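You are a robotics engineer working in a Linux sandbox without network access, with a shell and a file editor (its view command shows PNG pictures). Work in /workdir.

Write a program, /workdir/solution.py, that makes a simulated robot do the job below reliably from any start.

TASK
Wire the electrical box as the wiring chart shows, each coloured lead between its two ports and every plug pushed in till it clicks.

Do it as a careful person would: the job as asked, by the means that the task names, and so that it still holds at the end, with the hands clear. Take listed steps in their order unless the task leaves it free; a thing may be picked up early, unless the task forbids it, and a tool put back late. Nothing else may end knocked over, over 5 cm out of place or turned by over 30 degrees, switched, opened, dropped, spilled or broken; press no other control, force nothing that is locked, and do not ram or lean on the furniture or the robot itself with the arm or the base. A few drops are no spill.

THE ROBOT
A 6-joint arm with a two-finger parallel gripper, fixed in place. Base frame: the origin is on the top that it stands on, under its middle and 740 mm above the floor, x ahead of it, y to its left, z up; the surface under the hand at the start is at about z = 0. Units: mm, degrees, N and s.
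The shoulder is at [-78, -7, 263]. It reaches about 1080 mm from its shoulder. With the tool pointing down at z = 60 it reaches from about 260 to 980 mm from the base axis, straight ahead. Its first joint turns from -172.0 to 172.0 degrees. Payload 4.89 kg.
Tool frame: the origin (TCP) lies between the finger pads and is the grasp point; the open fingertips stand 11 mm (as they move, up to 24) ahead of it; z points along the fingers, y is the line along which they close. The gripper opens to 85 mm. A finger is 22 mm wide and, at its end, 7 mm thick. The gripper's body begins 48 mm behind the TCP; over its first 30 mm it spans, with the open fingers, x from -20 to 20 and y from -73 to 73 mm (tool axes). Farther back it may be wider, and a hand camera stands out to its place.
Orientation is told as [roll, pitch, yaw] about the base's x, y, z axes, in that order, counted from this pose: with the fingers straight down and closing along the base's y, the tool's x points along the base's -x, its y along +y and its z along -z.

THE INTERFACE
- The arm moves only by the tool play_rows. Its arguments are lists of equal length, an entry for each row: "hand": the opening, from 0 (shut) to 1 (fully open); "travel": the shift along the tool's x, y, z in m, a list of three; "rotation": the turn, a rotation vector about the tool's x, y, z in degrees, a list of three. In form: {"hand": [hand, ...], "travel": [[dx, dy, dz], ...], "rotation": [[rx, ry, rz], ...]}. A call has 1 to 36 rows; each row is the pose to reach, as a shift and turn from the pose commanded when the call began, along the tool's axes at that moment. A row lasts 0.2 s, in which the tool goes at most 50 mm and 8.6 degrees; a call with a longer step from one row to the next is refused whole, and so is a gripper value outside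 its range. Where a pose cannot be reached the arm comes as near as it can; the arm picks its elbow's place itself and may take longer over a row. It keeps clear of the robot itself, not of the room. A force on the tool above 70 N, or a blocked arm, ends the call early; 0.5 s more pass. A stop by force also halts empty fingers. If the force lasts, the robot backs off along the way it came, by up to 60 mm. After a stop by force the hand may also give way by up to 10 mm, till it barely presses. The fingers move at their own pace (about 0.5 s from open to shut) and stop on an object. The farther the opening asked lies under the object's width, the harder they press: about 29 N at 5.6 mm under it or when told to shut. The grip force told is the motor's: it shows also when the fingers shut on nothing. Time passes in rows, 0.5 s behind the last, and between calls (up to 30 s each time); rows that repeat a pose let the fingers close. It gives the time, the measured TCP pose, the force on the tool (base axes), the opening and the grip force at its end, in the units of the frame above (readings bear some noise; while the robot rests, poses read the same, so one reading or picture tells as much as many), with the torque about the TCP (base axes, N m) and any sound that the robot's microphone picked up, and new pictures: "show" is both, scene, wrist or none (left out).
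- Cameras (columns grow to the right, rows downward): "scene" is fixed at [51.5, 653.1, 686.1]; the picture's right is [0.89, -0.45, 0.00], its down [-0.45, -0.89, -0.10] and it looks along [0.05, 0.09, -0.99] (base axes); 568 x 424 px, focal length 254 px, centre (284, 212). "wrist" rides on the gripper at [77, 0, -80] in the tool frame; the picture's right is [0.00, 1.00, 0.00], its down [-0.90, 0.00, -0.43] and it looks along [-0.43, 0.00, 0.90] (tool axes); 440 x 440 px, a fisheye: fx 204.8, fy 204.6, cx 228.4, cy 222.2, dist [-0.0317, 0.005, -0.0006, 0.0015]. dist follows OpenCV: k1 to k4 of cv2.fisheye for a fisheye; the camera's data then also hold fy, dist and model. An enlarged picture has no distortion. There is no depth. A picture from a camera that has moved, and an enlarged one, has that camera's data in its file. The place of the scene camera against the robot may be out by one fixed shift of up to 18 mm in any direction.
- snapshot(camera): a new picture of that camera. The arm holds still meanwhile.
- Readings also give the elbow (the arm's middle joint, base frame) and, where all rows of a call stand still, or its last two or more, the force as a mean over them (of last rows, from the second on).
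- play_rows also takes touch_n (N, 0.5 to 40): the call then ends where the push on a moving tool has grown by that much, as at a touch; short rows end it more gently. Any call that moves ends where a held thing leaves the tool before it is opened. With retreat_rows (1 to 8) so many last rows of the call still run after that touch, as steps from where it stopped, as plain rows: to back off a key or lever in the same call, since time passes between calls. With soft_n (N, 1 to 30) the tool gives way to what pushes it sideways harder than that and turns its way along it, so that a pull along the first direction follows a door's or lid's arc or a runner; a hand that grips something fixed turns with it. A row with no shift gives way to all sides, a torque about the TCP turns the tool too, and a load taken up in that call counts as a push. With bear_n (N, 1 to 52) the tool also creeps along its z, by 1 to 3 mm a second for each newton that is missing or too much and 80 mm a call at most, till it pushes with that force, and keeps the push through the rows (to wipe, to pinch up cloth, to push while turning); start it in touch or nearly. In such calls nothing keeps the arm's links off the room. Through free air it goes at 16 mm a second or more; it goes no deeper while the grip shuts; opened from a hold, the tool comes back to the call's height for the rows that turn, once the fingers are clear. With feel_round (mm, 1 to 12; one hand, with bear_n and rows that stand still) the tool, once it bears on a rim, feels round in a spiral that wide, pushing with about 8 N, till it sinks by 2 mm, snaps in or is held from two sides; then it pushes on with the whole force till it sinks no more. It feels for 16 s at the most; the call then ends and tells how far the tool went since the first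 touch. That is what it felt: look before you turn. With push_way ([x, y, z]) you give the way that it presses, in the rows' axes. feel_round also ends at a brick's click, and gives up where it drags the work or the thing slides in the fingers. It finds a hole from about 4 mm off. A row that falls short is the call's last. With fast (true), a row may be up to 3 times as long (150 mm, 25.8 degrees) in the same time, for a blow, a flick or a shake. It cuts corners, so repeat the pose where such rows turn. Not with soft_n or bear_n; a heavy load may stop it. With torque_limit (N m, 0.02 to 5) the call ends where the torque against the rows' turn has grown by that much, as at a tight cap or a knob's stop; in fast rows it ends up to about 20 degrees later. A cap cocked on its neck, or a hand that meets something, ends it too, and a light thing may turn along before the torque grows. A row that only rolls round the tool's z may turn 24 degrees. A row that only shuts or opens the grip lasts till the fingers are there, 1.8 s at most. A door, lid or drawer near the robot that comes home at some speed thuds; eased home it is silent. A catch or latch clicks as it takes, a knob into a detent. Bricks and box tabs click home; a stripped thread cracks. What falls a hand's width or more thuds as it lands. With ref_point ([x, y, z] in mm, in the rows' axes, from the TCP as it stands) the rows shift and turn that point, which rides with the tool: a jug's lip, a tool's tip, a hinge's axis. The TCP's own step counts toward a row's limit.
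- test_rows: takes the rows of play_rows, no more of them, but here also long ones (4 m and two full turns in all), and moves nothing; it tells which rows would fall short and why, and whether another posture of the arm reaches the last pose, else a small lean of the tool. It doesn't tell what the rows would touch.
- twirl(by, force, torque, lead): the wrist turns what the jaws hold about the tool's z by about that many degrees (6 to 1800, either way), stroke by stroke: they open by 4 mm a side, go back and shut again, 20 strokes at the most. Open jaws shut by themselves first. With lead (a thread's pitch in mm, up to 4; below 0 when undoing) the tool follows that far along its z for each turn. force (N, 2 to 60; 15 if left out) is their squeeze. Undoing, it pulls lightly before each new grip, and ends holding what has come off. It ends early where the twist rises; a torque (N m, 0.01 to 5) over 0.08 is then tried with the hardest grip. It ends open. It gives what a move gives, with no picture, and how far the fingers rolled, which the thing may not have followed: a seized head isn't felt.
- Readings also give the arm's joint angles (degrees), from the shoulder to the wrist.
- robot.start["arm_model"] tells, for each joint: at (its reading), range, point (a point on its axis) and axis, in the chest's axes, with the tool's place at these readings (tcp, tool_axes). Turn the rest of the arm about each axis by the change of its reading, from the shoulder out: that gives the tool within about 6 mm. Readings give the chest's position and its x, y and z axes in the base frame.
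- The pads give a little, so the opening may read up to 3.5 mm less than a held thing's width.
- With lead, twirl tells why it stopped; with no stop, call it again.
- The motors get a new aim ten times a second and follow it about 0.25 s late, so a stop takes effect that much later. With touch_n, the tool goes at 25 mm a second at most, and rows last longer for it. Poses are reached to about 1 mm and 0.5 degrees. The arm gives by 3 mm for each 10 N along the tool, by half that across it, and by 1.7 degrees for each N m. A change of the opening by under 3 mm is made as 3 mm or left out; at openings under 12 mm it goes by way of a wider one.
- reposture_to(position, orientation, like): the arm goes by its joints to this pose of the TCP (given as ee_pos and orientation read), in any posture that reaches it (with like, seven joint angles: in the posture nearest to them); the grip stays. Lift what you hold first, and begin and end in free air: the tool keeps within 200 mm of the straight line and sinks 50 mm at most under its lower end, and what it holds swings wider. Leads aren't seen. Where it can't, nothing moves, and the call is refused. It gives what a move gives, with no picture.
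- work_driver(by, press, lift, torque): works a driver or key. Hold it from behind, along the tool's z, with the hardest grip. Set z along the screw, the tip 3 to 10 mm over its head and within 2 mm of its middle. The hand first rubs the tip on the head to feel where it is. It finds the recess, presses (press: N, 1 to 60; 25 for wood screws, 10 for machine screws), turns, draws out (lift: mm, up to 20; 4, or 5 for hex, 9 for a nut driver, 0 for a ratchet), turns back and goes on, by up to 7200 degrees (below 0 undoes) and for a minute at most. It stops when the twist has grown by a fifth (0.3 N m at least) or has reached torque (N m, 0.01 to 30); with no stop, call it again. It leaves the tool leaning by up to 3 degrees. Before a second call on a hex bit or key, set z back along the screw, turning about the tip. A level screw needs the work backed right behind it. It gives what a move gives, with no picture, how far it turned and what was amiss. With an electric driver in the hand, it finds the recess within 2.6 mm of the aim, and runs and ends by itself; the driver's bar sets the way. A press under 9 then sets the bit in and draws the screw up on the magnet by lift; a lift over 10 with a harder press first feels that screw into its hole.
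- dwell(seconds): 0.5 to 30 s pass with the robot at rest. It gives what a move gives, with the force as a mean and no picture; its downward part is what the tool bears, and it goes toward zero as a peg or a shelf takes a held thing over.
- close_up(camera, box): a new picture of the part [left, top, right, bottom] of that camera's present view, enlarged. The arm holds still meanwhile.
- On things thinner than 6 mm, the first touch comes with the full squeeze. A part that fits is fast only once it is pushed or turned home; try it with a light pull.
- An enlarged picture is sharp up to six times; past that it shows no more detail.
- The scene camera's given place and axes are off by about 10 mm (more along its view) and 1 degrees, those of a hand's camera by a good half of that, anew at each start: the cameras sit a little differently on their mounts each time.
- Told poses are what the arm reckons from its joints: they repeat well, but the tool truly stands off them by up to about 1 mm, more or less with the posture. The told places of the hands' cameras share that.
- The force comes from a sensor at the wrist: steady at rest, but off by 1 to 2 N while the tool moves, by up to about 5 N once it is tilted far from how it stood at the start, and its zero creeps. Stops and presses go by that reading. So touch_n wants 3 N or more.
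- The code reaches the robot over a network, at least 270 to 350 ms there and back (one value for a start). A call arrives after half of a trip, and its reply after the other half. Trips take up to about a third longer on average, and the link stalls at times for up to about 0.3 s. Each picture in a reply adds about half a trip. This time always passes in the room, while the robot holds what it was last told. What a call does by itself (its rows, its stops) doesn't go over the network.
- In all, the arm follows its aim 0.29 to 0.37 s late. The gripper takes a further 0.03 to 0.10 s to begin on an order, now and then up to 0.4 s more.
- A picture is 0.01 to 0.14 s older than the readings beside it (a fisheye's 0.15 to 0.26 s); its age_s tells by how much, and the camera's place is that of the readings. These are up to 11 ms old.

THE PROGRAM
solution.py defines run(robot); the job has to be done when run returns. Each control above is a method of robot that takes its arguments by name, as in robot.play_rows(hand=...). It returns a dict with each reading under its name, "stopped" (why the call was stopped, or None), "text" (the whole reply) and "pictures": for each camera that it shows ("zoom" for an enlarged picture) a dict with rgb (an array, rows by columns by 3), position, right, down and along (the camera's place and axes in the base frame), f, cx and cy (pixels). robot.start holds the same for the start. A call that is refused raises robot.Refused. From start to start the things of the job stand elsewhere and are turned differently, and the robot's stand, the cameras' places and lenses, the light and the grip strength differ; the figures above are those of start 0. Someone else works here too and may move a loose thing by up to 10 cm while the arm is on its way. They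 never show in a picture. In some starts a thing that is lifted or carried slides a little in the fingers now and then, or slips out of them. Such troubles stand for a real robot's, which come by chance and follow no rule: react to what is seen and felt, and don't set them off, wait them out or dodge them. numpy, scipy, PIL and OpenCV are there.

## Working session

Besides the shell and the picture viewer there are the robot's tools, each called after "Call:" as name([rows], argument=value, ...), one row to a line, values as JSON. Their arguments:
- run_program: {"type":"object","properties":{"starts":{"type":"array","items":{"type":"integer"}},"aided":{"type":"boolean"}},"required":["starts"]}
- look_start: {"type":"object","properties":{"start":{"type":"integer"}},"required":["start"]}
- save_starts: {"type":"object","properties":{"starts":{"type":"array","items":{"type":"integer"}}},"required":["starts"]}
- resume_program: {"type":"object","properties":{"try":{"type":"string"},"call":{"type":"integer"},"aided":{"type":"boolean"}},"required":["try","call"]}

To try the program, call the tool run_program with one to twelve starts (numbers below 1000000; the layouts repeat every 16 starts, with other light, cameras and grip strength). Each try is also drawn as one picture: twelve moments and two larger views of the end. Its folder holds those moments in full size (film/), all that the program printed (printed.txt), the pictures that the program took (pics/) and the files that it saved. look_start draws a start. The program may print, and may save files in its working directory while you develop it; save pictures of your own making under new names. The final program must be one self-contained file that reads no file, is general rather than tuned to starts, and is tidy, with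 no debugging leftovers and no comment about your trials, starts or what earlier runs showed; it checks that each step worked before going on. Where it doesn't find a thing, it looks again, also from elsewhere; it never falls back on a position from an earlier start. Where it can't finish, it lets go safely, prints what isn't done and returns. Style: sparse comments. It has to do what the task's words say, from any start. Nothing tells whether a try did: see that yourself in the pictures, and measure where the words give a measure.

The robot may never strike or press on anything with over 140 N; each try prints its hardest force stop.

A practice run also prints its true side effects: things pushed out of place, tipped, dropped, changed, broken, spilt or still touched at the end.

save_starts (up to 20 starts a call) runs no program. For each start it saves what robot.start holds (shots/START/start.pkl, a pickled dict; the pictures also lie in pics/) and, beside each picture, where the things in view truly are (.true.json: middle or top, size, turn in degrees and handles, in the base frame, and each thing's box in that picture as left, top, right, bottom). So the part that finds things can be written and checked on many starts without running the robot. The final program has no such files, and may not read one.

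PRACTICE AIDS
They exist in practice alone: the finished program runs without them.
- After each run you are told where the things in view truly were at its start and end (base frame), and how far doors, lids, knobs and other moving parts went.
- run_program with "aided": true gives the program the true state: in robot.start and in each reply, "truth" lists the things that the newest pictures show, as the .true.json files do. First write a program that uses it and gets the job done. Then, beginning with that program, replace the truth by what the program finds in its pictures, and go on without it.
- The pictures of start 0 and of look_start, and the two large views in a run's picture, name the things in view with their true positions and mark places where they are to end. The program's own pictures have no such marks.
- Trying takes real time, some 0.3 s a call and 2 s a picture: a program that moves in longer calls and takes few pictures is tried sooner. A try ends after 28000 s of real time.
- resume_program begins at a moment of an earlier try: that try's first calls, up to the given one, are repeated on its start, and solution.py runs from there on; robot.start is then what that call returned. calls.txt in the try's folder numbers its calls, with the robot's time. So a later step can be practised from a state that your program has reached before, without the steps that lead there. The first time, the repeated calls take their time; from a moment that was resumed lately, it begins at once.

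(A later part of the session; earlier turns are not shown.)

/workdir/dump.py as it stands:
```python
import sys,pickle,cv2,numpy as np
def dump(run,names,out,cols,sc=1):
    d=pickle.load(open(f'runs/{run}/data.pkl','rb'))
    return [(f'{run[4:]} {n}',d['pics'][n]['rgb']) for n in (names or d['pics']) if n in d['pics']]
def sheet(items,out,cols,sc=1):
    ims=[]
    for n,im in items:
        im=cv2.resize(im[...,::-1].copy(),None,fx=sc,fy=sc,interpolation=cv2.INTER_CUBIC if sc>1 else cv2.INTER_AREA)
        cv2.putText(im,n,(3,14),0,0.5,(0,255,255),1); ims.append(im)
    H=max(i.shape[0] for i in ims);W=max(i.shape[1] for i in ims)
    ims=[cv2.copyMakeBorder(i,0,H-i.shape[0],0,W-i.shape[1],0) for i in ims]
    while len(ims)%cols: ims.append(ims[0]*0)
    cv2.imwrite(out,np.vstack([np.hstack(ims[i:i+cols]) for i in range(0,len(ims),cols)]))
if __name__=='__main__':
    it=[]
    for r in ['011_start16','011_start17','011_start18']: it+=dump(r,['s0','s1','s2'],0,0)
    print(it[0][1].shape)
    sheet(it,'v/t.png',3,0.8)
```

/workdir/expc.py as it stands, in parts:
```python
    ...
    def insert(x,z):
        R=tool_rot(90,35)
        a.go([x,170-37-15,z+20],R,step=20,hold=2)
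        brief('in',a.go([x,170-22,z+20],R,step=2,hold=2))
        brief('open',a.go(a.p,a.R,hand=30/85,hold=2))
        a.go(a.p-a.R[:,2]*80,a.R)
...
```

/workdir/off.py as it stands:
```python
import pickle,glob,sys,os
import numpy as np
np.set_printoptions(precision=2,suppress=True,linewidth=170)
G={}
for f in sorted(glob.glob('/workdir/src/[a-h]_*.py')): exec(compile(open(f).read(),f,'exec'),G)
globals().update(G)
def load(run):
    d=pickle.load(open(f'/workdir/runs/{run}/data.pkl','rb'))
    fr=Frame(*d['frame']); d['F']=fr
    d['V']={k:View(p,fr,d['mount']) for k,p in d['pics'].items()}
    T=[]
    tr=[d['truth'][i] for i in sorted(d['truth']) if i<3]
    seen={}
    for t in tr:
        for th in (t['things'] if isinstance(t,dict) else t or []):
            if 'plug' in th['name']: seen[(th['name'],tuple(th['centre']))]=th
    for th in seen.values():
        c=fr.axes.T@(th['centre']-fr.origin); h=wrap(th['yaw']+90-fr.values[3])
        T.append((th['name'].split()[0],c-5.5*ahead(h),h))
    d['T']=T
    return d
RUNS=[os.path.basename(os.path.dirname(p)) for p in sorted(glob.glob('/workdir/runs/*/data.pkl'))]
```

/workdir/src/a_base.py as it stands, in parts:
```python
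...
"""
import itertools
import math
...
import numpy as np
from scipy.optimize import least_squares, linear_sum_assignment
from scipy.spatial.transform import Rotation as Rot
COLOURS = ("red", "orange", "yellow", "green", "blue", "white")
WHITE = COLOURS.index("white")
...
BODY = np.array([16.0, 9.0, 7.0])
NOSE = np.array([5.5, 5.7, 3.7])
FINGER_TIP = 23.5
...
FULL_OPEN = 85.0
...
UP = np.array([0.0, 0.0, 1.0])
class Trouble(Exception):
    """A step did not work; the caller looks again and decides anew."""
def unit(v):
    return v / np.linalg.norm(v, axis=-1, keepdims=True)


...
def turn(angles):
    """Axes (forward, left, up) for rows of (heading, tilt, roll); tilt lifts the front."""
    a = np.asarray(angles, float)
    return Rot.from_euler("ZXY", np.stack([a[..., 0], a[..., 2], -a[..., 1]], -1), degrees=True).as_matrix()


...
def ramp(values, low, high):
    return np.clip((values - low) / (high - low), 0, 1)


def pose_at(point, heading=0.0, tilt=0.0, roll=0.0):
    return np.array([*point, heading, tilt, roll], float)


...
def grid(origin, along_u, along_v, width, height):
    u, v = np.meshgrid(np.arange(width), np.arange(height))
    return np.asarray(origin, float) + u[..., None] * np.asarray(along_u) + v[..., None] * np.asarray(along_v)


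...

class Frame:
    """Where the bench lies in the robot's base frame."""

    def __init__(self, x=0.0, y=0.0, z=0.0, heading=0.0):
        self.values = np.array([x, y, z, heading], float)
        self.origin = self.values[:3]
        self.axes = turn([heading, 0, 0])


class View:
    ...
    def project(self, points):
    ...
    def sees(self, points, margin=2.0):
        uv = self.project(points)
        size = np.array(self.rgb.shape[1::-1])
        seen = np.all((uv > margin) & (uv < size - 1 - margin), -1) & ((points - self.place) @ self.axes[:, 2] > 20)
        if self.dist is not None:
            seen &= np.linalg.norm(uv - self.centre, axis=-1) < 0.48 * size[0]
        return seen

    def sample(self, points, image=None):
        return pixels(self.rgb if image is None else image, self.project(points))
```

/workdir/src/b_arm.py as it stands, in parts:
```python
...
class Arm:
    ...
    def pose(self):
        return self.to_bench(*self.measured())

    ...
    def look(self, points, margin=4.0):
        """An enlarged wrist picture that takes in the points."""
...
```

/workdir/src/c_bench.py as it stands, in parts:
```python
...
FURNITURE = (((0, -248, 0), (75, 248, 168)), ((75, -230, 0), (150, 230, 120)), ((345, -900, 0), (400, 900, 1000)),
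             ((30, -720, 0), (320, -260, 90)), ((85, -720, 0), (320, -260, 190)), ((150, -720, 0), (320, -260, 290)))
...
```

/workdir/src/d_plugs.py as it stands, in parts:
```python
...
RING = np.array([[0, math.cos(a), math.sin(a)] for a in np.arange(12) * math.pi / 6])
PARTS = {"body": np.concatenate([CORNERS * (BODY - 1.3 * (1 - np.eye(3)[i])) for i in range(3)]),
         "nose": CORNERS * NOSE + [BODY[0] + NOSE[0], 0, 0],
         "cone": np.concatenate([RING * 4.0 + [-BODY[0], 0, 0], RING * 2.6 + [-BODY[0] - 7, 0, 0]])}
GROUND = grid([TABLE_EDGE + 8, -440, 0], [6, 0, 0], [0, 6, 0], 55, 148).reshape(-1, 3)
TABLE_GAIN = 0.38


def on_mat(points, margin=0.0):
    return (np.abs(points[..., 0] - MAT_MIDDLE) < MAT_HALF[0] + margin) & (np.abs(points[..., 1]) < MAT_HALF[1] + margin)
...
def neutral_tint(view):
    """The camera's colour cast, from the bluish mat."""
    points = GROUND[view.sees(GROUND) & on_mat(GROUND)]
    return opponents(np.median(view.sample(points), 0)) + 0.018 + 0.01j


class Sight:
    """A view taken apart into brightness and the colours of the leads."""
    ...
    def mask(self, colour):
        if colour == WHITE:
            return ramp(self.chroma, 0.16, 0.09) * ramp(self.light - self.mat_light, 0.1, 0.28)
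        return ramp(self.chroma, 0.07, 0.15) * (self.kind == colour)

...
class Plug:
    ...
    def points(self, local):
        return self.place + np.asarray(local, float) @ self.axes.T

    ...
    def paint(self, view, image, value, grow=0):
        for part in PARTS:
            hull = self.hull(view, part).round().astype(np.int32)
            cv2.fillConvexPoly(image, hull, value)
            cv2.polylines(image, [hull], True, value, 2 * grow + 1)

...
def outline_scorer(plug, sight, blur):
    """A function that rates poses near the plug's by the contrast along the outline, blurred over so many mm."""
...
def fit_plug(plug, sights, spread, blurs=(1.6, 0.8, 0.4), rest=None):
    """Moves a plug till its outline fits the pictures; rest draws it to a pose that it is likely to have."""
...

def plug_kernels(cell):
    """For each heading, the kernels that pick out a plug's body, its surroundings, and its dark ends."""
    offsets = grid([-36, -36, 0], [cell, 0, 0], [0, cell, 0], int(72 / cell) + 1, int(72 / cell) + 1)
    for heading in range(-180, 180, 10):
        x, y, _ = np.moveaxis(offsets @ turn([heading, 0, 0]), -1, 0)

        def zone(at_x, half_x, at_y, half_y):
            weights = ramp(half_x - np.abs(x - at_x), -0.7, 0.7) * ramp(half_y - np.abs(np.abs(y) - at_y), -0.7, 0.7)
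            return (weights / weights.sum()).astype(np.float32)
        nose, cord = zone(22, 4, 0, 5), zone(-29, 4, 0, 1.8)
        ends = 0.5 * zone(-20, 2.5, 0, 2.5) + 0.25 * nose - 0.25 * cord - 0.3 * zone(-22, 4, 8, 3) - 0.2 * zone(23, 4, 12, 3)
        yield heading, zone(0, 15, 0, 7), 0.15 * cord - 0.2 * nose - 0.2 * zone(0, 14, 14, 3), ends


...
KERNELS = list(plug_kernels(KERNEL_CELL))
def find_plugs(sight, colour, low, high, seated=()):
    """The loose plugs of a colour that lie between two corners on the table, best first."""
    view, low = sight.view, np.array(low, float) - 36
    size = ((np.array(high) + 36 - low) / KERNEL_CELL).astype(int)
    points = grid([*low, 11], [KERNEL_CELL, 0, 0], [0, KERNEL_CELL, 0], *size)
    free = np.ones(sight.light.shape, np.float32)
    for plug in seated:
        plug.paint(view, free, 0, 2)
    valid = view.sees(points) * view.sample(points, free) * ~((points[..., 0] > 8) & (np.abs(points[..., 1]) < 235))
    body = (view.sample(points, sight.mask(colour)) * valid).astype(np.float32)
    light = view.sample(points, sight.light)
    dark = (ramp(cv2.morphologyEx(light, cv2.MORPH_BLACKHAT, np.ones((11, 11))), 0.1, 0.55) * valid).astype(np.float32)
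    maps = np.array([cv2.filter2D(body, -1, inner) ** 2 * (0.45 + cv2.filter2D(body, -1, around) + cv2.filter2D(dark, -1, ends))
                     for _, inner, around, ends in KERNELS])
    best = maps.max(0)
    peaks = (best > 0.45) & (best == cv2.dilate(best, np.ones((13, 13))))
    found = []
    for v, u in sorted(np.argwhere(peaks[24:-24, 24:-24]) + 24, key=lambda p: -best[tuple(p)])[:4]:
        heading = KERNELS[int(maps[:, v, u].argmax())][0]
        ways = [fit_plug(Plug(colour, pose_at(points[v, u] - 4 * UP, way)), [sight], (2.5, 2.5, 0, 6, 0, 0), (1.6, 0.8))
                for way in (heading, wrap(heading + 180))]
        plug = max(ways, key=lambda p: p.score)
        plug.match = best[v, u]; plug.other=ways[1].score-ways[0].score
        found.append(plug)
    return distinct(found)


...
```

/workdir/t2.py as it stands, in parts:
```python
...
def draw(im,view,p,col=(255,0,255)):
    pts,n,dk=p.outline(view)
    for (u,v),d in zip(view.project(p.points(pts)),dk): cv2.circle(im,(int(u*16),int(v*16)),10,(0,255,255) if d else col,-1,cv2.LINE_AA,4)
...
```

View /workdir/v/t.png

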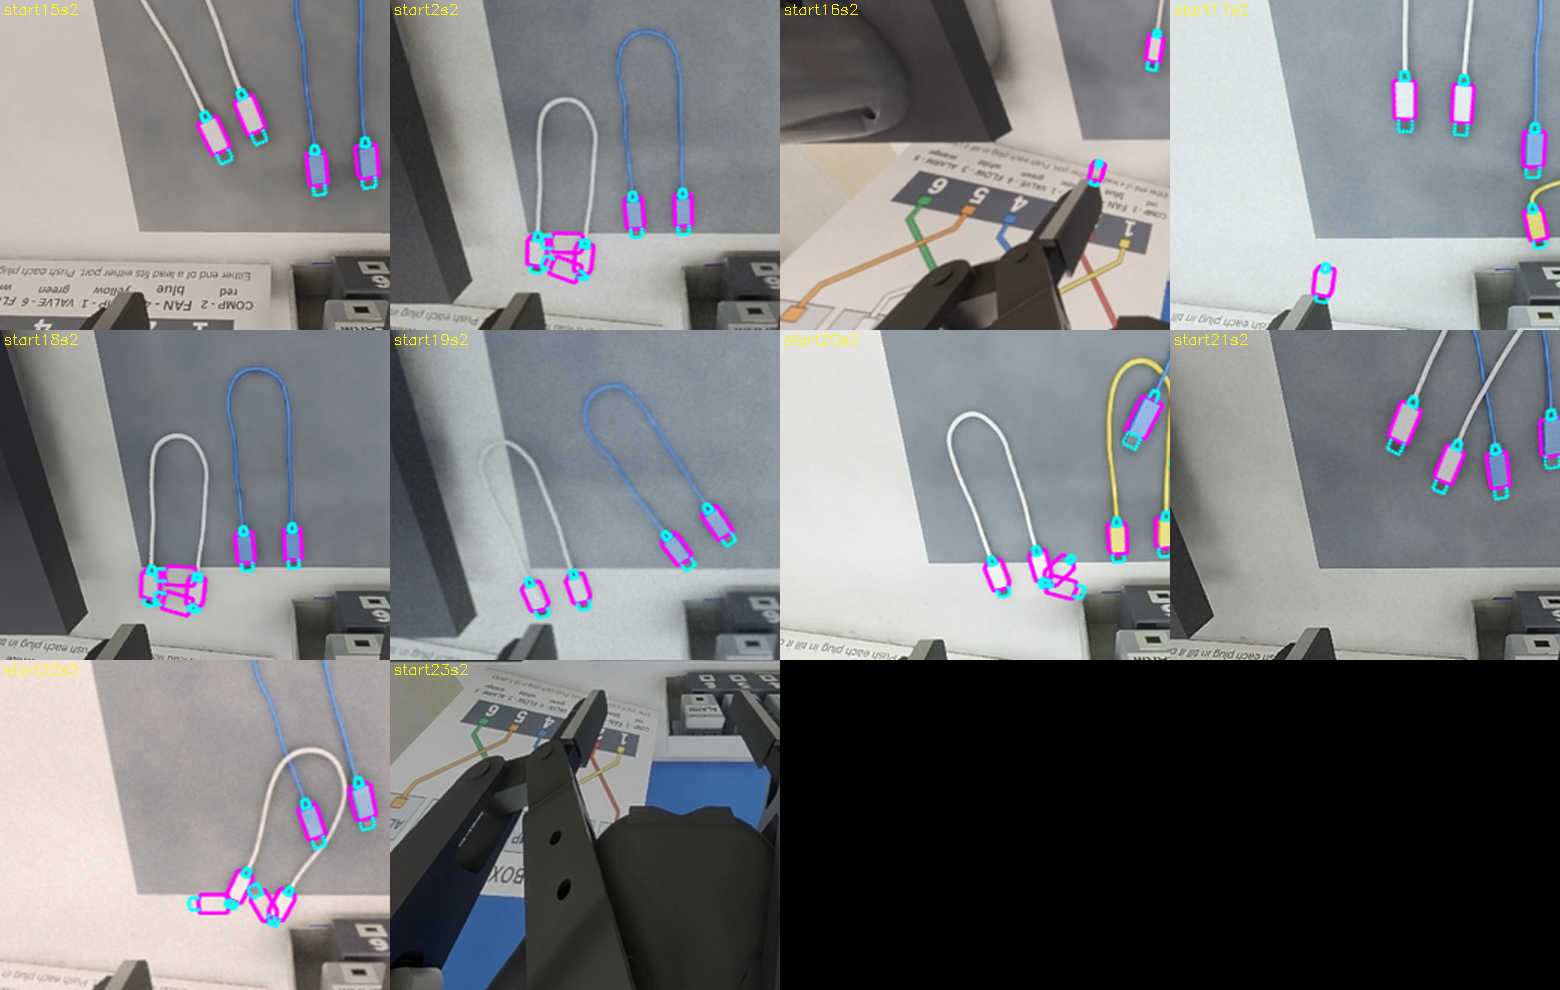

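```bash
cd /workdir && python3 - <<'E'
s=open('src/d_plugs.py').read()
a=s.index('        heading = KERNELS[int'); 
s=s[:a]+'''        first = int(maps[:, v, u].argmax())
        for way in (first, (first + len(KERNELS) // 2) % len(KERNELS)):
            plug = Plug(colour, pose_at(points[v, u] - 4 * UP, KERNELS[way][0]))
            plug = fit_plug(plug, [sight], (2.5, 2.5, 0, 6, 0, 0), (1.6, 0.8))
            plug.score += 0.5 * maps[way, v - 2:v + 3, u - 2:u + 3].max()
            found.append(plug)
    return distinct(found)


def distinct(plugs):
    """Leaves out the plugs that claim a part of a better one."""
    spine = [[x, 0, 0] for x in (-20, -8, 0, 8, 21)]
    kept = []
    for plug in sorted(plugs, key=lambda p: -p.score):
        if all(np.linalg.norm(plug.points(spine)[:, None] - other.points(spine), axis=2).min() > 7.5 for other in kept):
            kept.append(plug)
    return kept


def settle_plug(plug, sights):
    """The exact pose of a plug on the table: flat or on its side, perhaps propped up by a cord."""
    fits = []
    for roll, height in ((0, BODY[2]), (90, BODY[1])):
        rest = pose_at([*plug.place[:2], height], plug.heading, 0, roll), np.array([1e3, 1e3, 1.0, 1e3, 3.0, 5.0])
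        flat = fit_plug(Plug(plug.colour, rest[0]), sights, (2, 2, 0, 4, 0, 0), (1.6, 0.7))
        fits.append(fit_plug(flat, sights, (1.5, 1, 2, 2, 5, 7), (1.2, 0.6, 0.35), rest))
    return max(fits, key=lambda fit: fit.score)
'''
s=s.replace("best > 0.45","best > 0.5")
open('src/d_plugs.py','w').write(s)
E
cat > t3.py <<'E'
from off import *
from dump import sheet
from t2 import draw
import time
items=[]
for r in RUNS:
    d=load(r); tint=neutral_tint(d['V']['s1']); al=[]
    for k,(lo,hi) in dict(s0=(110,450),s1=(-150,150),s2=(-450,-110)).items():
        S=Sight(d['V'][k],tint)
        for c in range(6): al+=find_plugs(S,c,(-335,lo),(35,hi))
    al=distinct(al)
    print(r,[(c,[round(float(p.score),2) for p in al if p.colour==c][:3]) for c in range(6)])
    for j in range(12):
        ks=[k for k in (f'p{j}_0',f'p{j}_1') if k in d['V']]
        if not ks: continue
        SS=[Sight(d['V'][k],tint) for k in ks]
        p=min(al,key=lambda p:np.linalg.norm(SS[0].view.project(p.place)-220))
        if np.linalg.norm(SS[0].view.project(p.place)-220)>80: continue
        t0=time.time()
        f=find_plugs(SS[0],p.colour,p.place[:2]-30,p.place[:2]+30)
        if not f: print('  none',j); continue
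        q1=settle_plug(f[0],SS[:1]); q=settle_plug(q1,SS)
        ts=[t for t in d['T'] if t[0]==COLOURS[p.colour] and np.linalg.norm(t[1]-p.place)<10]
        ref=np.array([*ts[0][1],ts[0][2],0,0]) if ts else q.pose*[1,1,0,1,0,0]+[0,0,7,0,0,0]
        print('  ',j,p.colour,len(ks),round(float(f[0].score),2),(q1.pose-ref).round(1),round(q1.score,2),(q.pose-ref).round(1),round(q.score,2),round(time.time()-t0,1))
        im=SS[-1].view.rgb.copy(); draw(im,SS[-1].view,q); items.append((r[9:]+ks[-1],im[120:340,110:330]))
sheet(items[::3],'v/t.png',5,1.4)
E
python3 t3.py
```

```text
010_start15 [(0, [0.93, 0.9]), (1, [1.02, 0.96]), (2, [0.86, 0.86]), (3, [0.98, 0.93]), (4, [0.91, 0.91]), (5, [1.1, 1.05, 0.33])]
   0 4 2 1.07 [-0.3  0.3  0.5  0.2 -0.5 -0. ] 0.43 [-0.3  0.3  0.7  0.2 -0.8  0.2] 0.43 0.3
   2 2 2 0.88 [ 0.4  0.   0.9  0.2  1.  -0.1] 0.45 [ 0.7 -0.3  0.2  0.2  0.6 -0.3] 0.43 0.3
   4 1 2 1.14 [-0.5 -0.1  0.5 -0.4  0.2 -0.4] 0.46 [-0.4 -0.1  0.5 -0.   0.3  0.3] 0.47 0.3
   6 0 2 1.01 [ 0.1  0.8  0.6  0.2 -0.   0.2] 0.43 [ 0.2  0.7  0.4 -0.  -0.   0.2] 0.43 0.3
010_start2 [(0, [0.96, 0.85]), (1, [1.07, 1.01]), (2, [1.03, 1.01]), (3, [0.98, 0.94]), (4, [0.91, 0.9]), (5, [0.81, 0.78, 0.6])]
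   0 4 1 1.06 [ 0.  -0.6  0.7 -0.2 -3.4  0. ] 0.39 [-0.1 -0.6  0.8 -0.2 -3.3  0.2] 0.4 0.2
   2 2 2 1.23 [-0.5 -0.9  1.  -0.3  1.  -0.8] 0.47 [-0.4 -0.9  0.9 -0.   0.9 -0.1] 0.45 0.3
   4 1 2 1.22 [ 0.3 -0.5  1.1 -0.  -3.1 -0.2] 0.45 [ 0.1 -0.4  0.9 -0.3  0.7 -0.2] 0.45 0.3
   6 0 2 1.17 [-0.  -0.9  0.7  0.3 -1.1  0.6] 0.46 [ 0.  -0.8  0.7  0.2 -1.1  0. ] 0.45 0.3
   8 3 2 1.09 [ 0.6 -0.1  0.3  0.7 -3.6 -1.1] 0.43 [-0.1 -0.2  1.3  0.6 -3.  -0.9] 0.39 0.3
011_start16 [(0, [0.89, 0.87]), (1, [1.04, 0.99]), (2, [1.05, 1.03]), (3, [1.0, 0.95]), (4, [1.0, 0.69]), (5, [1.03, 0.97, 0.61])]
   0 5 2 1.03 [ 0.1  0.1 -0.2 -0.4 -2.2 -0.1] 0.46 [ 0.   0.  -0.2  0.  -1.5  0.1] 0.44 0.3
   1 5 2 1.05 [ 0.1 -0.  -0.2 -0.4 -1.5 -0.1] 0.46 [ 0.   0.   0.   0.  -1.3  0.1] 0.45 0.3
   4 2 2 1.25 [-0.1 -0.7  1.   0.5 -0.6 -0.2] 0.48 [-0.1 -0.4  1.5  0.3  0.3 -0.7] 0.44 0.3
   7 1 2 1.23 [ 1.3 -0.1  0.8 -0.2  1.2 -0.4] 0.49 [ 1.2 -0.1  1.  -0.2  0.8  0.2] 0.47 0.3
   10 0 2 1.1 [ 0.4  0.3  0.9 -0.5  0.5 -0.4] 0.44 [ 0.5  0.3  1.  -0.6  0.4  0.4] 0.44 0.3
011_start17 [(0, [1.01, 0.97]), (1, [1.09, 1.03]), (2, [1.06, 1.05]), (3, [0.94, 0.89]), (4, [1.0, 0.87]), (5, [1.07, 1.03, 0.43])]
   0 5 1 1.02 [-0.   0.  -0.4  0.  -1.9  0.1] 0.46 [ 0.   0.  -0.5  0.  -1.7  0.1] 0.46 0.2
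011_start18 [(0, [1.05, 0.91]), (1, [1.09, 1.09]), (2, [1.09, 1.08]), (3, [1.08, 1.01]), (4, [0.99, 0.98]), (5, [0.91, 0.88, 0.53])]
   4 2 2 1.25 [-0.5 -0.1  0.8 -0.2  1.4 -0.2] 0.51 [-0.5 -0.2  0.5 -0.3 -0.8  0.5] 0.49 0.3
   7 1 2 1.26 [-0.9  0.4  0.4 -0.3  1.  -0.7] 0.5 [-0.9  0.4  0.3 -0.5 -0.8  0.3] 0.49 0.3
   10 3 2 1.15 [ 0.5  0.7 -0.2  0.3 -3.5  0.2] 0.47 [-0.1  0.5  0.4  0.3 -2.  -0.7] 0.44 0.3
011_start19 [(0, [0.88, 0.87]), (1, [1.0, 0.91]), (2, [0.88, 0.84]), (3, [0.88, 0.85]), (4, [0.78, 0.75]), (5, [0.69, 0.67, 0.39])]
   4 2 2 1.03 [-0.1  0.9  1.  -0.   1.4  0. ] 0.4 [ 0.2  0.9  0.5 -0.3  1.3  0.3] 0.39 0.3
   7 1 2 1.15 [ 0.   1.5  1.2  0.1 -3.6 -0.6] 0.45 [ 0.1  1.5  0.7  0.1 -0.2 -0.2] 0.42 0.3
   10 3 2 1.07 [-0.5  1.4  0.7 -0.3 -0.8 -0.7] 0.41 [-0.7  1.6  1.  -0.5 -1.2 -0.6] 0.4 0.3
011_start20 [(0, [1.01, 0.95]), (1, [1.04, 1.03]), (2, [1.08, 1.0]), (3, [1.09, 1.08]), (4, [0.97, 0.8]), (5, [0.89, 0.77])]
   1 5 1 0.96 [-0.  -0.  -0.3 -0.  -2.4  0. ] 0.42 [ 0.   0.  -0.4  0.  -2.4  0.2] 0.42 0.3
   4 2 2 1.23 [-0.6  1.1  1.2 -0.   1.7  0.1] 0.52 [-0.4  1.   0.8  0.1 -0.3  0.1] 0.5 0.3
   7 1 2 1.17 [ 0.1  0.5  1.1  0.5 -1.4  0.1] 0.48 [-0.2  0.4  1.5  0.5 -1.3  0. ] 0.49 0.3
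   10 3 1 0.99 [ 1.7  0.1  0.6 -0.6 -1.2 -0.6] 0.45 [ 1.6  0.1  0.7 -0.6 -1.2 -0.6] 0.45 0.2
011_start21 [(0, [1.07, 1.06, 0.56]), (1, [1.1, 0.96]), (2, [1.02, 0.99]), (3, [1.06, 1.02]), (4, [0.94, 0.91]), (5, [1.15, 1.12])]
   0 5 2 1.15 [ 0.2  0.  -0.5  0.  -0.3  0.5] 0.54 [ 0.   0.   0.1  0.  -1.6 -0.8] 0.52 0.3
   1 5 2 1.12 [ 0.2 -0.1 -0.7  0.2 -0.8  0.3] 0.53 [ 0.   0.  -0.1  0.  -2.  -0.2] 0.53 0.3
   4 2 2 1.09 [-0.7  0.6  0.8 -0.   1.6 -0.3] 0.47 [-0.6  0.6  0.6  0.1  1.2 -0.3] 0.48 0.3
   7 1 2 1.08 [-0.1  0.8  0.6 -0.3  1.3 -0.5] 0.49 [ 0.3  0.8  0.1  0.  -0.3  0.3] 0.47 0.3
   10 3 2 1.15 [-0.1  0.4  0.2  0.5 -0.8 -0. ] 0.45 [-0.1  0.5  0.5  0.3 -1.   0.1] 0.44 0.3
011_start22 [(0, [0.83, 0.8]), (1, [0.92, 0.84]), (2, [0.88, 0.82]), (3, [0.93, 0.9]), (4, [0.85, 0.77]), (5, [0.84, 0.72])]
   4 2 2 1.02 [-0.5  0.3  1.4  0.2  1.6 -0.3] 0.44 [-0.2  0.4  0.9  0.3  1.  -0.4] 0.44 0.3
   7 1 2 1.18 [ 0.5  0.4  1.1 -0.2  0.1 -0.4] 0.43 [ 0.6  0.3  0.8 -0.  -0.4 -0.1] 0.43 0.3
   10 3 1 1.06 [ 0.6  0.5  0.7  0.4 -1.9 -0.8] 0.4 [ 0.5  0.5  0.8  0.4 -1.9 -0.6] 0.4 0.2
011_start23 [(0, [0.82, 0.77]), (1, [0.94, 0.82]), (2, [0.89, 0.8]), (3, [0.78, 0.73]), (4, [0.79, 0.79]), (5, [0.93, 0.9])]
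   0 5 2 1.03 [ 0.1  0.2 -0.4 -0.1 -1.1  0.7] 0.47 [ 0.   0.  -0.1  0.  -1.6 -0. ] 0.46 0.3
   1 5 2 1.05 [ 0.2  0.1 -0.5  0.  -0.9  0.3] 0.47 [ 0.   0.   0.   0.  -1.7 -0.1] 0.47 0.3
   4 2 2 1.15 [-0.6 -0.7  1.1  0.1  2.1  0.6] 0.47 [-0.4 -0.8  0.9  0.2  1.3 -0.2] 0.47 0.3
   7 1 2 1.0 [ 0.9 -1.1  1.   0.5  1.7  1.8] 0.45 [ 1.1 -1.4  0.9  0.7 -0.8  0.3] 0.45 0.3
   10 3 2 1.06 [ 0.9 -0.8  0.9 -0.2 -0.3  1.7] 0.41 [ 1.  -1.1  0.8  0.2 -0.4 -0. ] 0.41 0.3
```

View /workdir/v/t.png

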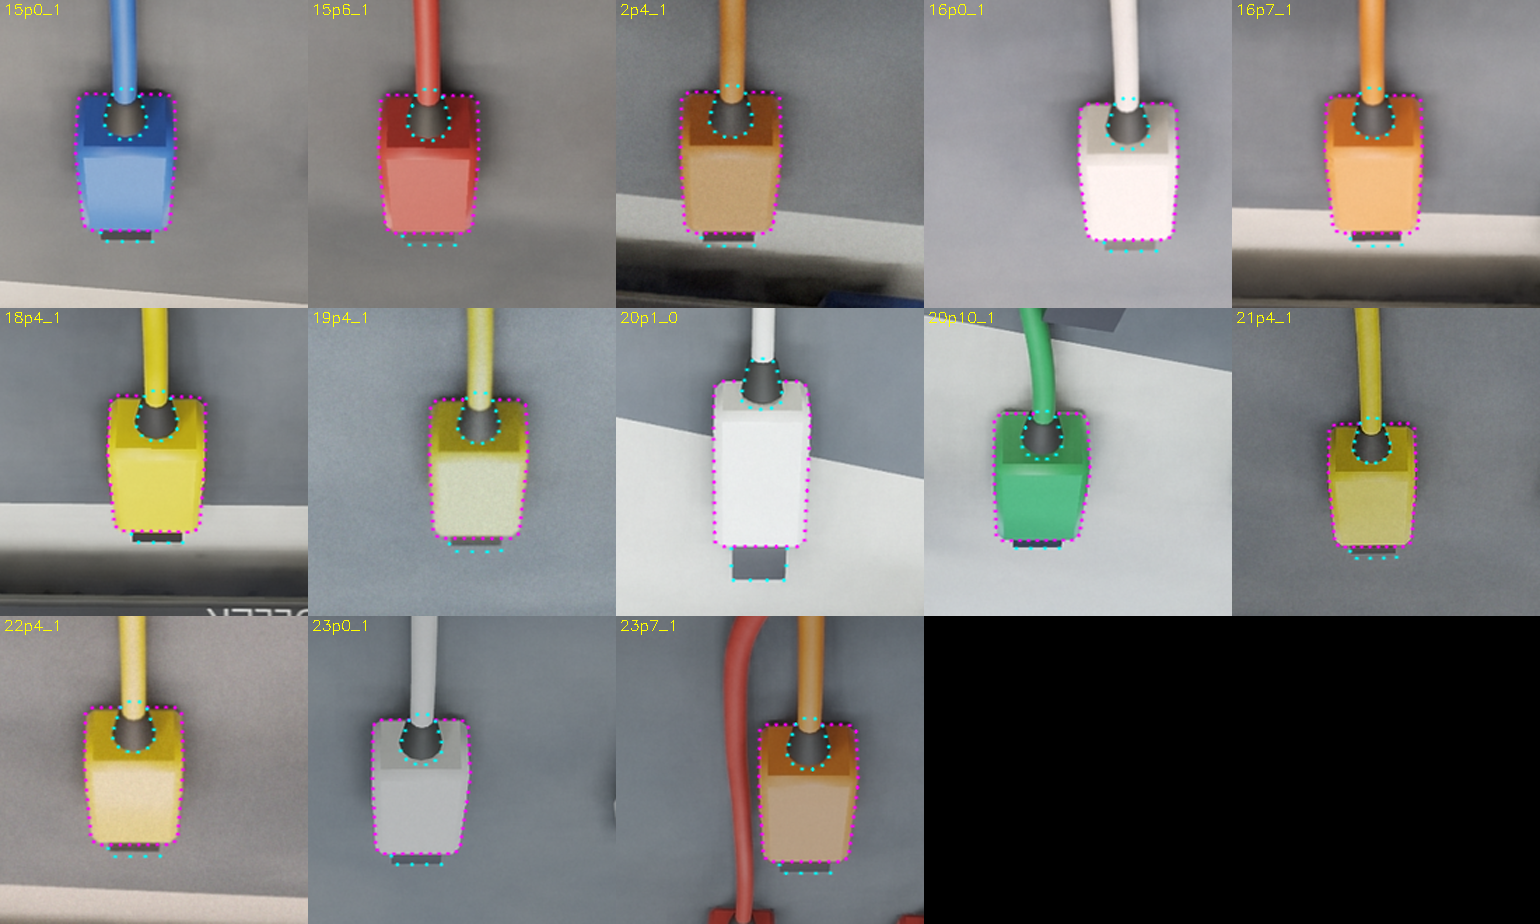

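```bash
cd /workdir && cat > t4.py <<'E'
from off import *
import off
cases=[]
for r in RUNS[:8]:
    d=load(r); tint=neutral_tint(d['V']['s1'])
    for j in (4,7,10):
        ks=[k for k in (f'p{j}_0',f'p{j}_1') if k in d['V']]
        if len(ks)<2: continue
        SS=[Sight(d['V'][k],tint) for k in ks]
        t=min(d['T'],key=lambda t:np.linalg.norm(SS[0].view.project(t[1])-220))
        p=Plug(COLOURS.index(t[0]),pose_at([*t[1][:2],7],t[2]))
        cases.append((fit_plug(p,SS,(1,1,1,1,0,0),(0.8,0.4)),SS))
def setp(v):
    B=np.array(v[:3]); ch,nl,nw,nh,r0,r1,cl=v[3:]
    G['PARTS'].update(body=np.concatenate([CORNERS*(B-ch*(1-np.eye(3)[i])) for i in range(3)]),nose=CORNERS*[nl/2,nw,nh]+[B[0]+nl/2,0,0],
       cone=np.concatenate([RING*r0+[-B[0],0,0],RING*r1+[-B[0]-cl,0,0]]))
def sc(v):
    setp(v); return np.mean([outline_scorer(p,S,0.3)(p.pose[None])[0] for p,SS in cases for S in SS])
v=np.array([16,9,7,1.3,11,5.7,3.7,4,2.6,7.])
for it in range(3):
    for i in range(10):
        ds=np.arange(-0.9,1,0.15); s=[sc(v+np.eye(10)[i]*x) for x in ds]; v[i]+=ds[np.argmax(s)]
    print(v,sc(v))
    cases=[(fit_plug(p,SS,(.5,.5,.5,.5,0,0),(0.4,0.3)),SS) for p,SS in cases]
print(np.mean([p.pose[2] for p,_ in cases]))
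E
python3 t4.py
cat > t5.py <<'E'
from off import *
from dump import sheet
a,b,c,e=np.array([(157,-349,95),(120,-620,96),(222,-332,201),(189,-662,199)],float)
o=(a+b)/2; u=unit(b-a+e-c); w=(c+e)/2-o; print(o,u,w,np.linalg.norm(b-a),np.linalg.norm(e-c),w@u); w=unit(w-u*(w@u)); print(w)
it=[]
for r in RUNS:
    d=load(r); v=d['V']['chart0']
    im=v.sample(grid(o-240*u+200*w,u,-w,480,320))
    for s in range(6):
        cv2.circle(im,(int(240+54.7*(s-2.5)),200),9,(255,0,255)); cv2.circle(im,(int(240+66.3*(s-2.5)),200-124),9,(255,0,255))
    it.append((r,im))
sheet(it[:9],'v/t.png',3,1)
E
python3 t5.py
```

```text
[16.    9.    7.    1.45 10.1   5.4   3.4   3.85  2.9   6.85] 0.48100757014901796
[16.15  9.    7.    1.6   9.95  5.4   3.4   3.7   2.9   6.85] 0.49221499063130536
[16.15  9.    7.    1.6   9.8   5.4   3.4   3.7   3.05  6.25] 0.4957332911813145
7.233420686555123
[ 138.5 -484.5   95.5] [-0.12 -0.99 -0.  ] [ 67.  -12.5 104.5] 273.51599587592676 331.6519259705874 4.492089512050768
[ 0.54 -0.06  0.84]
```

View /workdir/v/t.png

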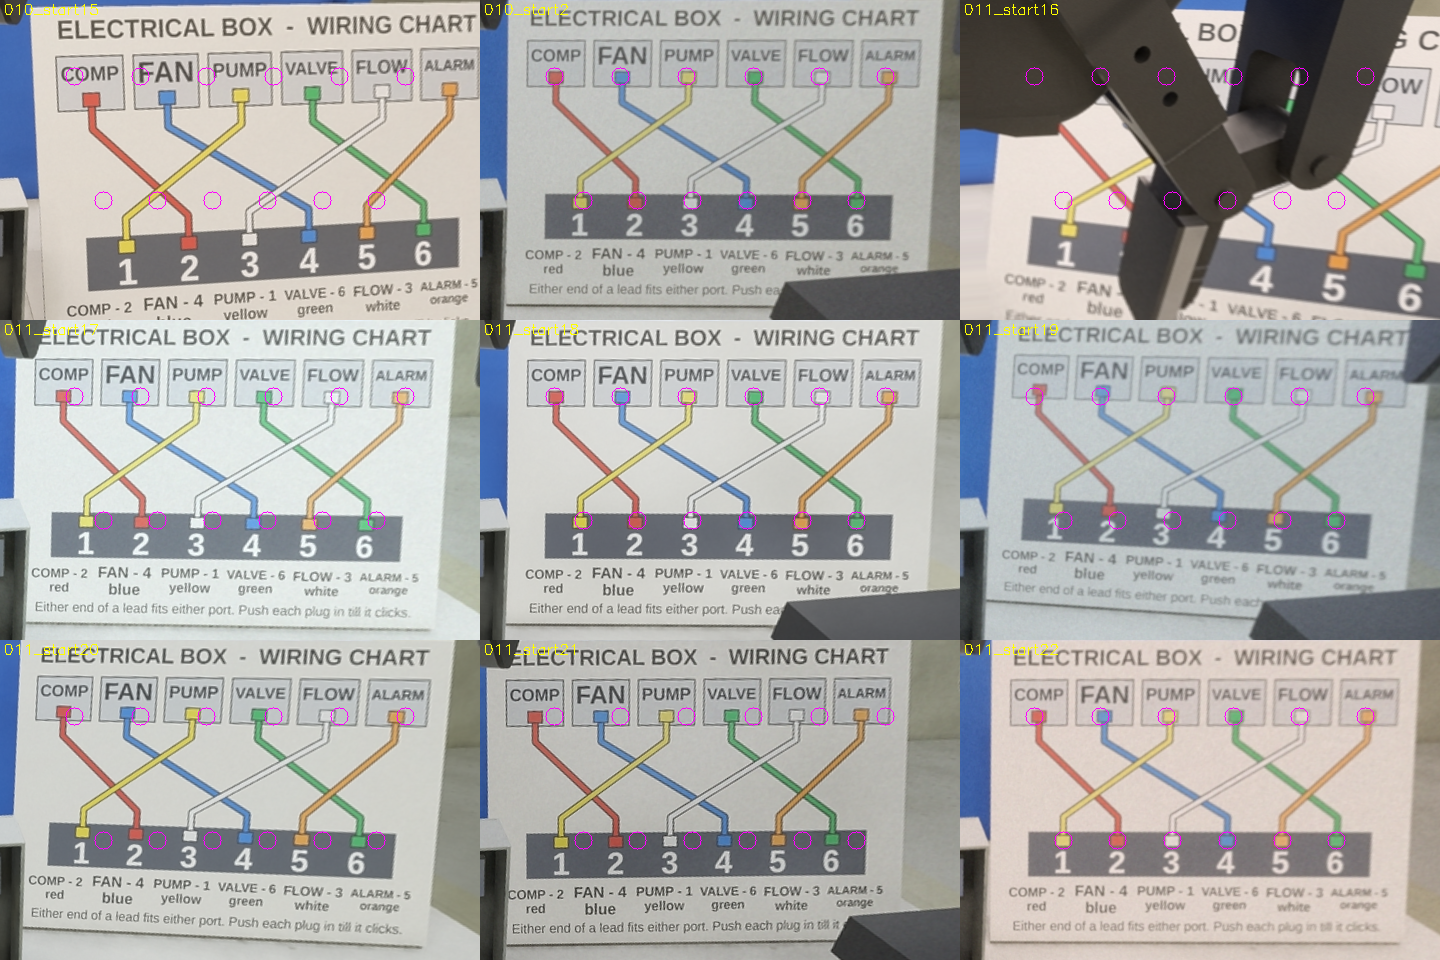

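```bash
cd /workdir && python3 - <<'E'
s=open('src/a_base.py').read()
s=s.replace("NOSE = np.array([5.5, 5.7, 3.7])","NOSE = np.array([5.0, 5.4, 3.4])")
s=s.replace('''class Frame:''','''class Block:
    """A box that the arm has to stay out of."""

    def __init__(self, low, high, pose=(0, 0, 0, 0, 0, 0)):
        self.low, self.high = np.array(low, float), np.array(high, float)
        self.place, self.axes = np.array(pose[:3], float), turn(pose[3:])

    def distance(self, points):
        local = (points - self.place) @ self.axes
        return np.linalg.norm(np.maximum(np.maximum(self.low - local, local - self.high), 0), axis=-1)


class Frame:''')
open('src/a_base.py','w').write(s)

s=open('src/d_plugs.py').read()
s=s.replace("BODY - 1.3 *","BODY - 1.5 *").replace("RING * 4.0","RING * 3.75").replace("RING * 2.6 + [-BODY[0] - 7, 0, 0]","RING * 2.9 + [-BODY[0] - 6.7, 0, 0]")
a=s.index('def plug_kernels'); b=s.index('def distinct')
s=s[:a]+'''def plug_kernels():
    """For each heading, the kernels that pick out a plug's body, its surroundings, and its dark ends."""
    offsets = grid([-36, -36, 0], [CELL, 0, 0], [0, CELL, 0], 49, 49).reshape(-1, 3)
    x, y, _ = np.moveaxis(offsets @ turn([[heading, 0, 0] for heading in HEADINGS]), -1, 0)

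    def zone(at_x, half_x, at_y, half_y):
        weights = ramp(half_x - np.abs(x - at_x), -0.7, 0.7) * ramp(half_y - np.abs(np.abs(y) - at_y), -0.7, 0.7)
        return (weights / weights.sum(1, keepdims=True)).astype(np.float32).T
    nose, cord = zone(22, 4, 0, 5), zone(-29, 4, 0, 1.8)
    ends = 0.5 * zone(-20, 2.5, 0, 2.5) + 0.25 * nose - 0.25 * cord - 0.3 * zone(-22, 4, 8, 3) - 0.2 * zone(23, 4, 12, 3)
    return zone(0, 15, 0, 7), 0.15 * cord - 0.2 * nose - 0.2 * zone(0, 14, 14, 3), ends


def find_plugs(sight, colour, low, high, seated=()):
    """The loose plugs of a colour that lie between two corners on the table, best first."""
    view, low = sight.view, np.array(low, float) - 36
    points = grid([*low, 11], [CELL, 0, 0], [0, CELL, 0], *((np.array(high) + 36 - low) / CELL).astype(int))
    free = np.ones(sight.light.shape, np.float32)
    for plug in seated:
        plug.paint(view, free, 0, 2)
    valid = view.sees(points) * view.sample(points, free) * ~((points[..., 0] > 8) & (np.abs(points[..., 1]) < 235))
    body = (view.sample(points, sight.mask(colour)) * valid).astype(np.float32)
    hollows = cv2.morphologyEx(view.sample(points, sight.light), cv2.MORPH_BLACKHAT, np.ones((11, 11)))
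    dark = (ramp(hollows, 0.1, 0.55) * valid).astype(np.float32)
    likely = (cv2.blur(body, (9, 9)) > 0.55) & (cv2.dilate(dark, np.ones((33, 33))) > 0.3)
    v, u = np.nonzero(likely[24:-24, 24:-24])
    if not len(v):
        return []
    body, dark = (sliding_window_view(layer, (49, 49))[v, u].reshape(len(v), -1) for layer in (body, dark))
    inner, around, ends = plug_kernels()
    match = (body @ inner) ** 2 * (0.45 + body @ around + dark @ ends)
    places, found = points[v + 24, u + 24] - 4 * UP, []
    while match.max() > 0.45 and len(found) < 8:
        k, first = np.unravel_index(match.argmax(), match.shape)
        gaps = np.linalg.norm(places - places[k], axis=1)
        for way in (first, (first + len(HEADINGS) // 2) % len(HEADINGS)):
            plug = fit_plug(Plug(colour, pose_at(places[k], HEADINGS[way])), [sight], (2.5, 2.5, 0, 6, 0, 0), (1.6, 0.8))
            plug.score += 0.5 * match[gaps < 4, way].max()
            found.append(plug)
        match[gaps < 14] = 0
    return distinct(found)


'''+s[b:]
s=s.replace("TABLE_GAIN = 0.38\n","TABLE_GAIN = 0.38\nCELL = 1.5\nHEADINGS = np.arange(-180.0, 180.0, 10.0)\n")
s=s.replace("def plug_kernels():","@functools.cache\ndef plug_kernels():")
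open('src/d_plugs.py','w').write(s)
s=open('src/a_base.py').read()
s=s.replace("import itertools","import functools\nimport itertools").replace("from scipy.optimize","from numpy.lib.stride_tricks import sliding_window_view\nfrom scipy.optimize")
open('src/a_base.py','w').write(s)
E
cat > src/e_chart.py <<'E'


# ---------------------------------------------------------------- the chart

CHART = np.array([125.0, -485.0, 95.0, -7.0, 57.0, 0.0])
CHART_MARKS = np.array([[up, pitch * (2.5 - i), 0] for pitch, up in ((55.0, 0), (66.5, 124)) for i in range(6)])
CHART_POSES = ((-150, -200, 260, -35, 45, 0), (-170, -130, 230, -45, 50, 0), (-200, -60, 300, -50, 45, 0),
               (-120, -270, 200, -25, 55, 0))


def chart_pose(sight):
    """Finds the sheet beside the box by the dark strip that carries the port numbers."""
    edges = [((x, y), (step, 0)) for x, step in ((7, 1), (-37, -1)) for y in np.arange(-165, 166, 55)]
    edges += [((x, 172 * side), (0, side)) for x in (-4, -15, -26) for side in (-1, 1)]
    points, normals = (np.pad(part, ((0, 0), (0, 1))) for part in np.array(edges, float).transpose(1, 0, 2))
    pose = CHART
    for span, count, reach in (((90, 90, 18), 25, 6.0), ((8, 8, 2), 9, 2.5)):
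        moves = np.array(list(itertools.product(*(np.linspace(-s, s, count) for s in span))))
        poses = pose + np.pad(np.insert(moves, 2, 0, 1), ((0, 0), (0, 2)))
        axes = turn(poses[:, 3:]).transpose(0, 2, 1)
        inside, outside = (sight.view.sample(poses[:, None, :3] + (points + side * reach * normals) @ axes, sight.light)
                           for side in (-1, 1))
        pose = poses[np.tanh((outside - inside) / 0.5).mean(1).argmax()]
    return pose


def chart_wiring(sight, pose):
    """The lower and upper port of each colour, or None where a line's end is not clear."""
    patch = grid([-6, -6, 0], [2, 0, 0], [0, 2, 0], 7, 7).reshape(-1, 3)
    points = pose[:3] + (CHART_MARKS[:, None] + patch) @ turn(pose[3:]).T
    shares = np.array([sight.view.sample(points, sight.mask(colour)).mean(1) for colour in range(WHITE)])
    shares = np.concatenate([shares, [0.6 - shares.sum(0)]])
    wiring = np.stack([linear_sum_assignment(-shares[:, row:row + 6])[1] + row for row in (0, 6)], 1)
    clear = np.take_along_axis(shares, wiring, 1).min() > 0.3 and sight.view.sees(points).all()
    return wiring if clear else None


def read_chart(arm, tint):
    corners = CHART[:3] + np.array([[x, y, 0] for x in (-90, 190) for y in (-240, 240)]) @ turn(CHART[3:]).T
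    for pose in np.array(CHART_POSES, float):
        if arm.travel(pose, FULL_OPEN):
            sight = Sight(arm.look(corners), tint)
            place = chart_pose(sight)
            wiring = chart_wiring(sight, place)
            if wiring is not None:
                arm.solids = [*FURNITURE, Block((-108, -235, -120), (220, 228, 3), place)]
                return wiring
    raise Trouble("the chart could not be read")
E
cat > t5.py <<'E'
from off import *
from dump import sheet
it=[]
for r in RUNS:
    d=load(r); v=d['V']['chart0']; S=Sight(v,neutral_tint(d['V']['s1']))
    p=chart_pose(S); w=chart_wiring(S,p); print(r,p,None if w is None else w.ravel())
    A=turn(p[3:]); im=v.sample(grid(p[:3]+260*A[:,1]+240*A[:,0],-A[:,1],-A[:,0],520,370))
    for m in CHART_MARKS: cv2.circle(im,(int(260-m[1]),int(240-m[0])),9,(255,0,255))
    cv2.rectangle(im,(260-228,20),(260+235,348),(255,0,0))
    it.append((r,im))
sheet([it[i] for i in (0,1,3,5,6,7)],'v/t.png',3,.9)
E
python3 t5.py; time python3 t3.py | grep '^0'
```

```text
010_start15 [  70.5 -479.5   95.    -1.    57.     0. ] [ 1  6  4 11  0  8  5  9  3  7  2 10]
010_start2 [ 136. -481.   95.   -7.   57.    0.] [ 1  6  4 11  0  8  5  9  3  7  2 10]
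011_start16 [  67.  -473.5   95.   -18.    57.     0. ] None
011_start17 [ 138.  -468.    95.    -8.5   57.     0. ] [ 1  6  4 11  0  8  5  9  3  7  2 10]
011_start18 [ 136.5 -481.5   95.    -7.    57.     0. ] [ 1  6  4 11  0  8  5  9  3  7  2 10]
011_start19 [ 157. -485.   95.  -13.   57.    0.] [ 1  6  4 11  0  8  5  9  3  7  2 10]
011_start20 [ 153.  -468.    95.   -11.5   57.     0. ] [ 1  6  4 11  0  8  5  9  3  7  2 10]
011_start21 [ 143.5 -462.5   95.    -5.5   57.     0. ] [ 1  6  4 11  0  8  5  9  3  7  2 10]
011_start22 [ 142. -485.   95.   -7.   57.    0.] [ 1  6  4 11  0  8  5  9  3  7  2 10]
011_start23 [ 112.  -474.    95.   -18.5   57.     0. ] None
010_start15 [(0, [0.92, 0.89]), (1, [1.03, 0.97]), (2, [0.86, 0.86]), (3, [0.99, 0.93]), (4, [0.91, 0.9]), (5, [1.09, 1.04, 0.33])]
010_start2 [(0, [0.97, 0.86]), (1, [1.08, 1.02]), (2, [1.04, 1.03]), (3, [0.99, 0.96]), (4, [0.91, 0.91]), (5, [0.82, 0.79, 0.6])]
011_start16 [(0, [0.88, 0.87]), (1, [1.05, 1.0]), (2, [1.07, 1.04]), (3, [1.01, 0.96]), (4, [1.0, 0.69, 0.33]), (5, [1.03, 0.96, 0.57])]
011_start17 [(0, [1.01, 0.95]), (1, [1.1, 1.04]), (2, [1.07, 1.06]), (3, [0.93, 0.89]), (4, [1.01, 0.86]), (5, [1.07, 1.03, 0.43])]
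011_start18 [(0, [1.05, 0.92]), (1, [1.1, 1.09]), (2, [1.11, 1.11]), (3, [1.1, 1.02]), (4, [1.01, 0.99]), (5, [0.91, 0.89, 0.53])]
011_start19 [(0, [0.88, 0.86]), (1, [0.99, 0.9]), (2, [0.87, 0.84]), (3, [0.87, 0.85]), (4, [0.79, 0.75]), (5, [0.7, 0.68, 0.39])]
011_start20 [(0, [1.02, 0.95]), (1, [1.05, 1.04]), (2, [1.08, 1.03]), (3, [1.1, 1.09]), (4, [0.98, 0.8]), (5, [0.91, 0.8])]
011_start21 [(0, [1.07, 1.06, 0.57]), (1, [1.1, 0.96]), (2, [1.01, 0.97]), (3, [1.07, 1.02]), (4, [0.92, 0.9]), (5, [1.14, 1.11, 0.47])]
011_start22 [(0, [0.82, 0.79]), (1, [0.91, 0.84]), (2, [0.91, 0.82]), (3, [0.94, 0.9]), (4, [0.86, 0.77]), (5, [0.85, 0.73])]
011_start23 [(0, [0.82, 0.76]), (1, [0.93, 0.81]), (2, [0.89, 0.81]), (3, [0.78, 0.73]), (4, [0.79, 0.79]), (5, [0.94, 0.92])]
real	0m20.569s
user	0m32.262s
sys	0m0.316s
```

```bash
cd /workdir && python3 t5.py > /dev/null
```

```text
(no output)
```

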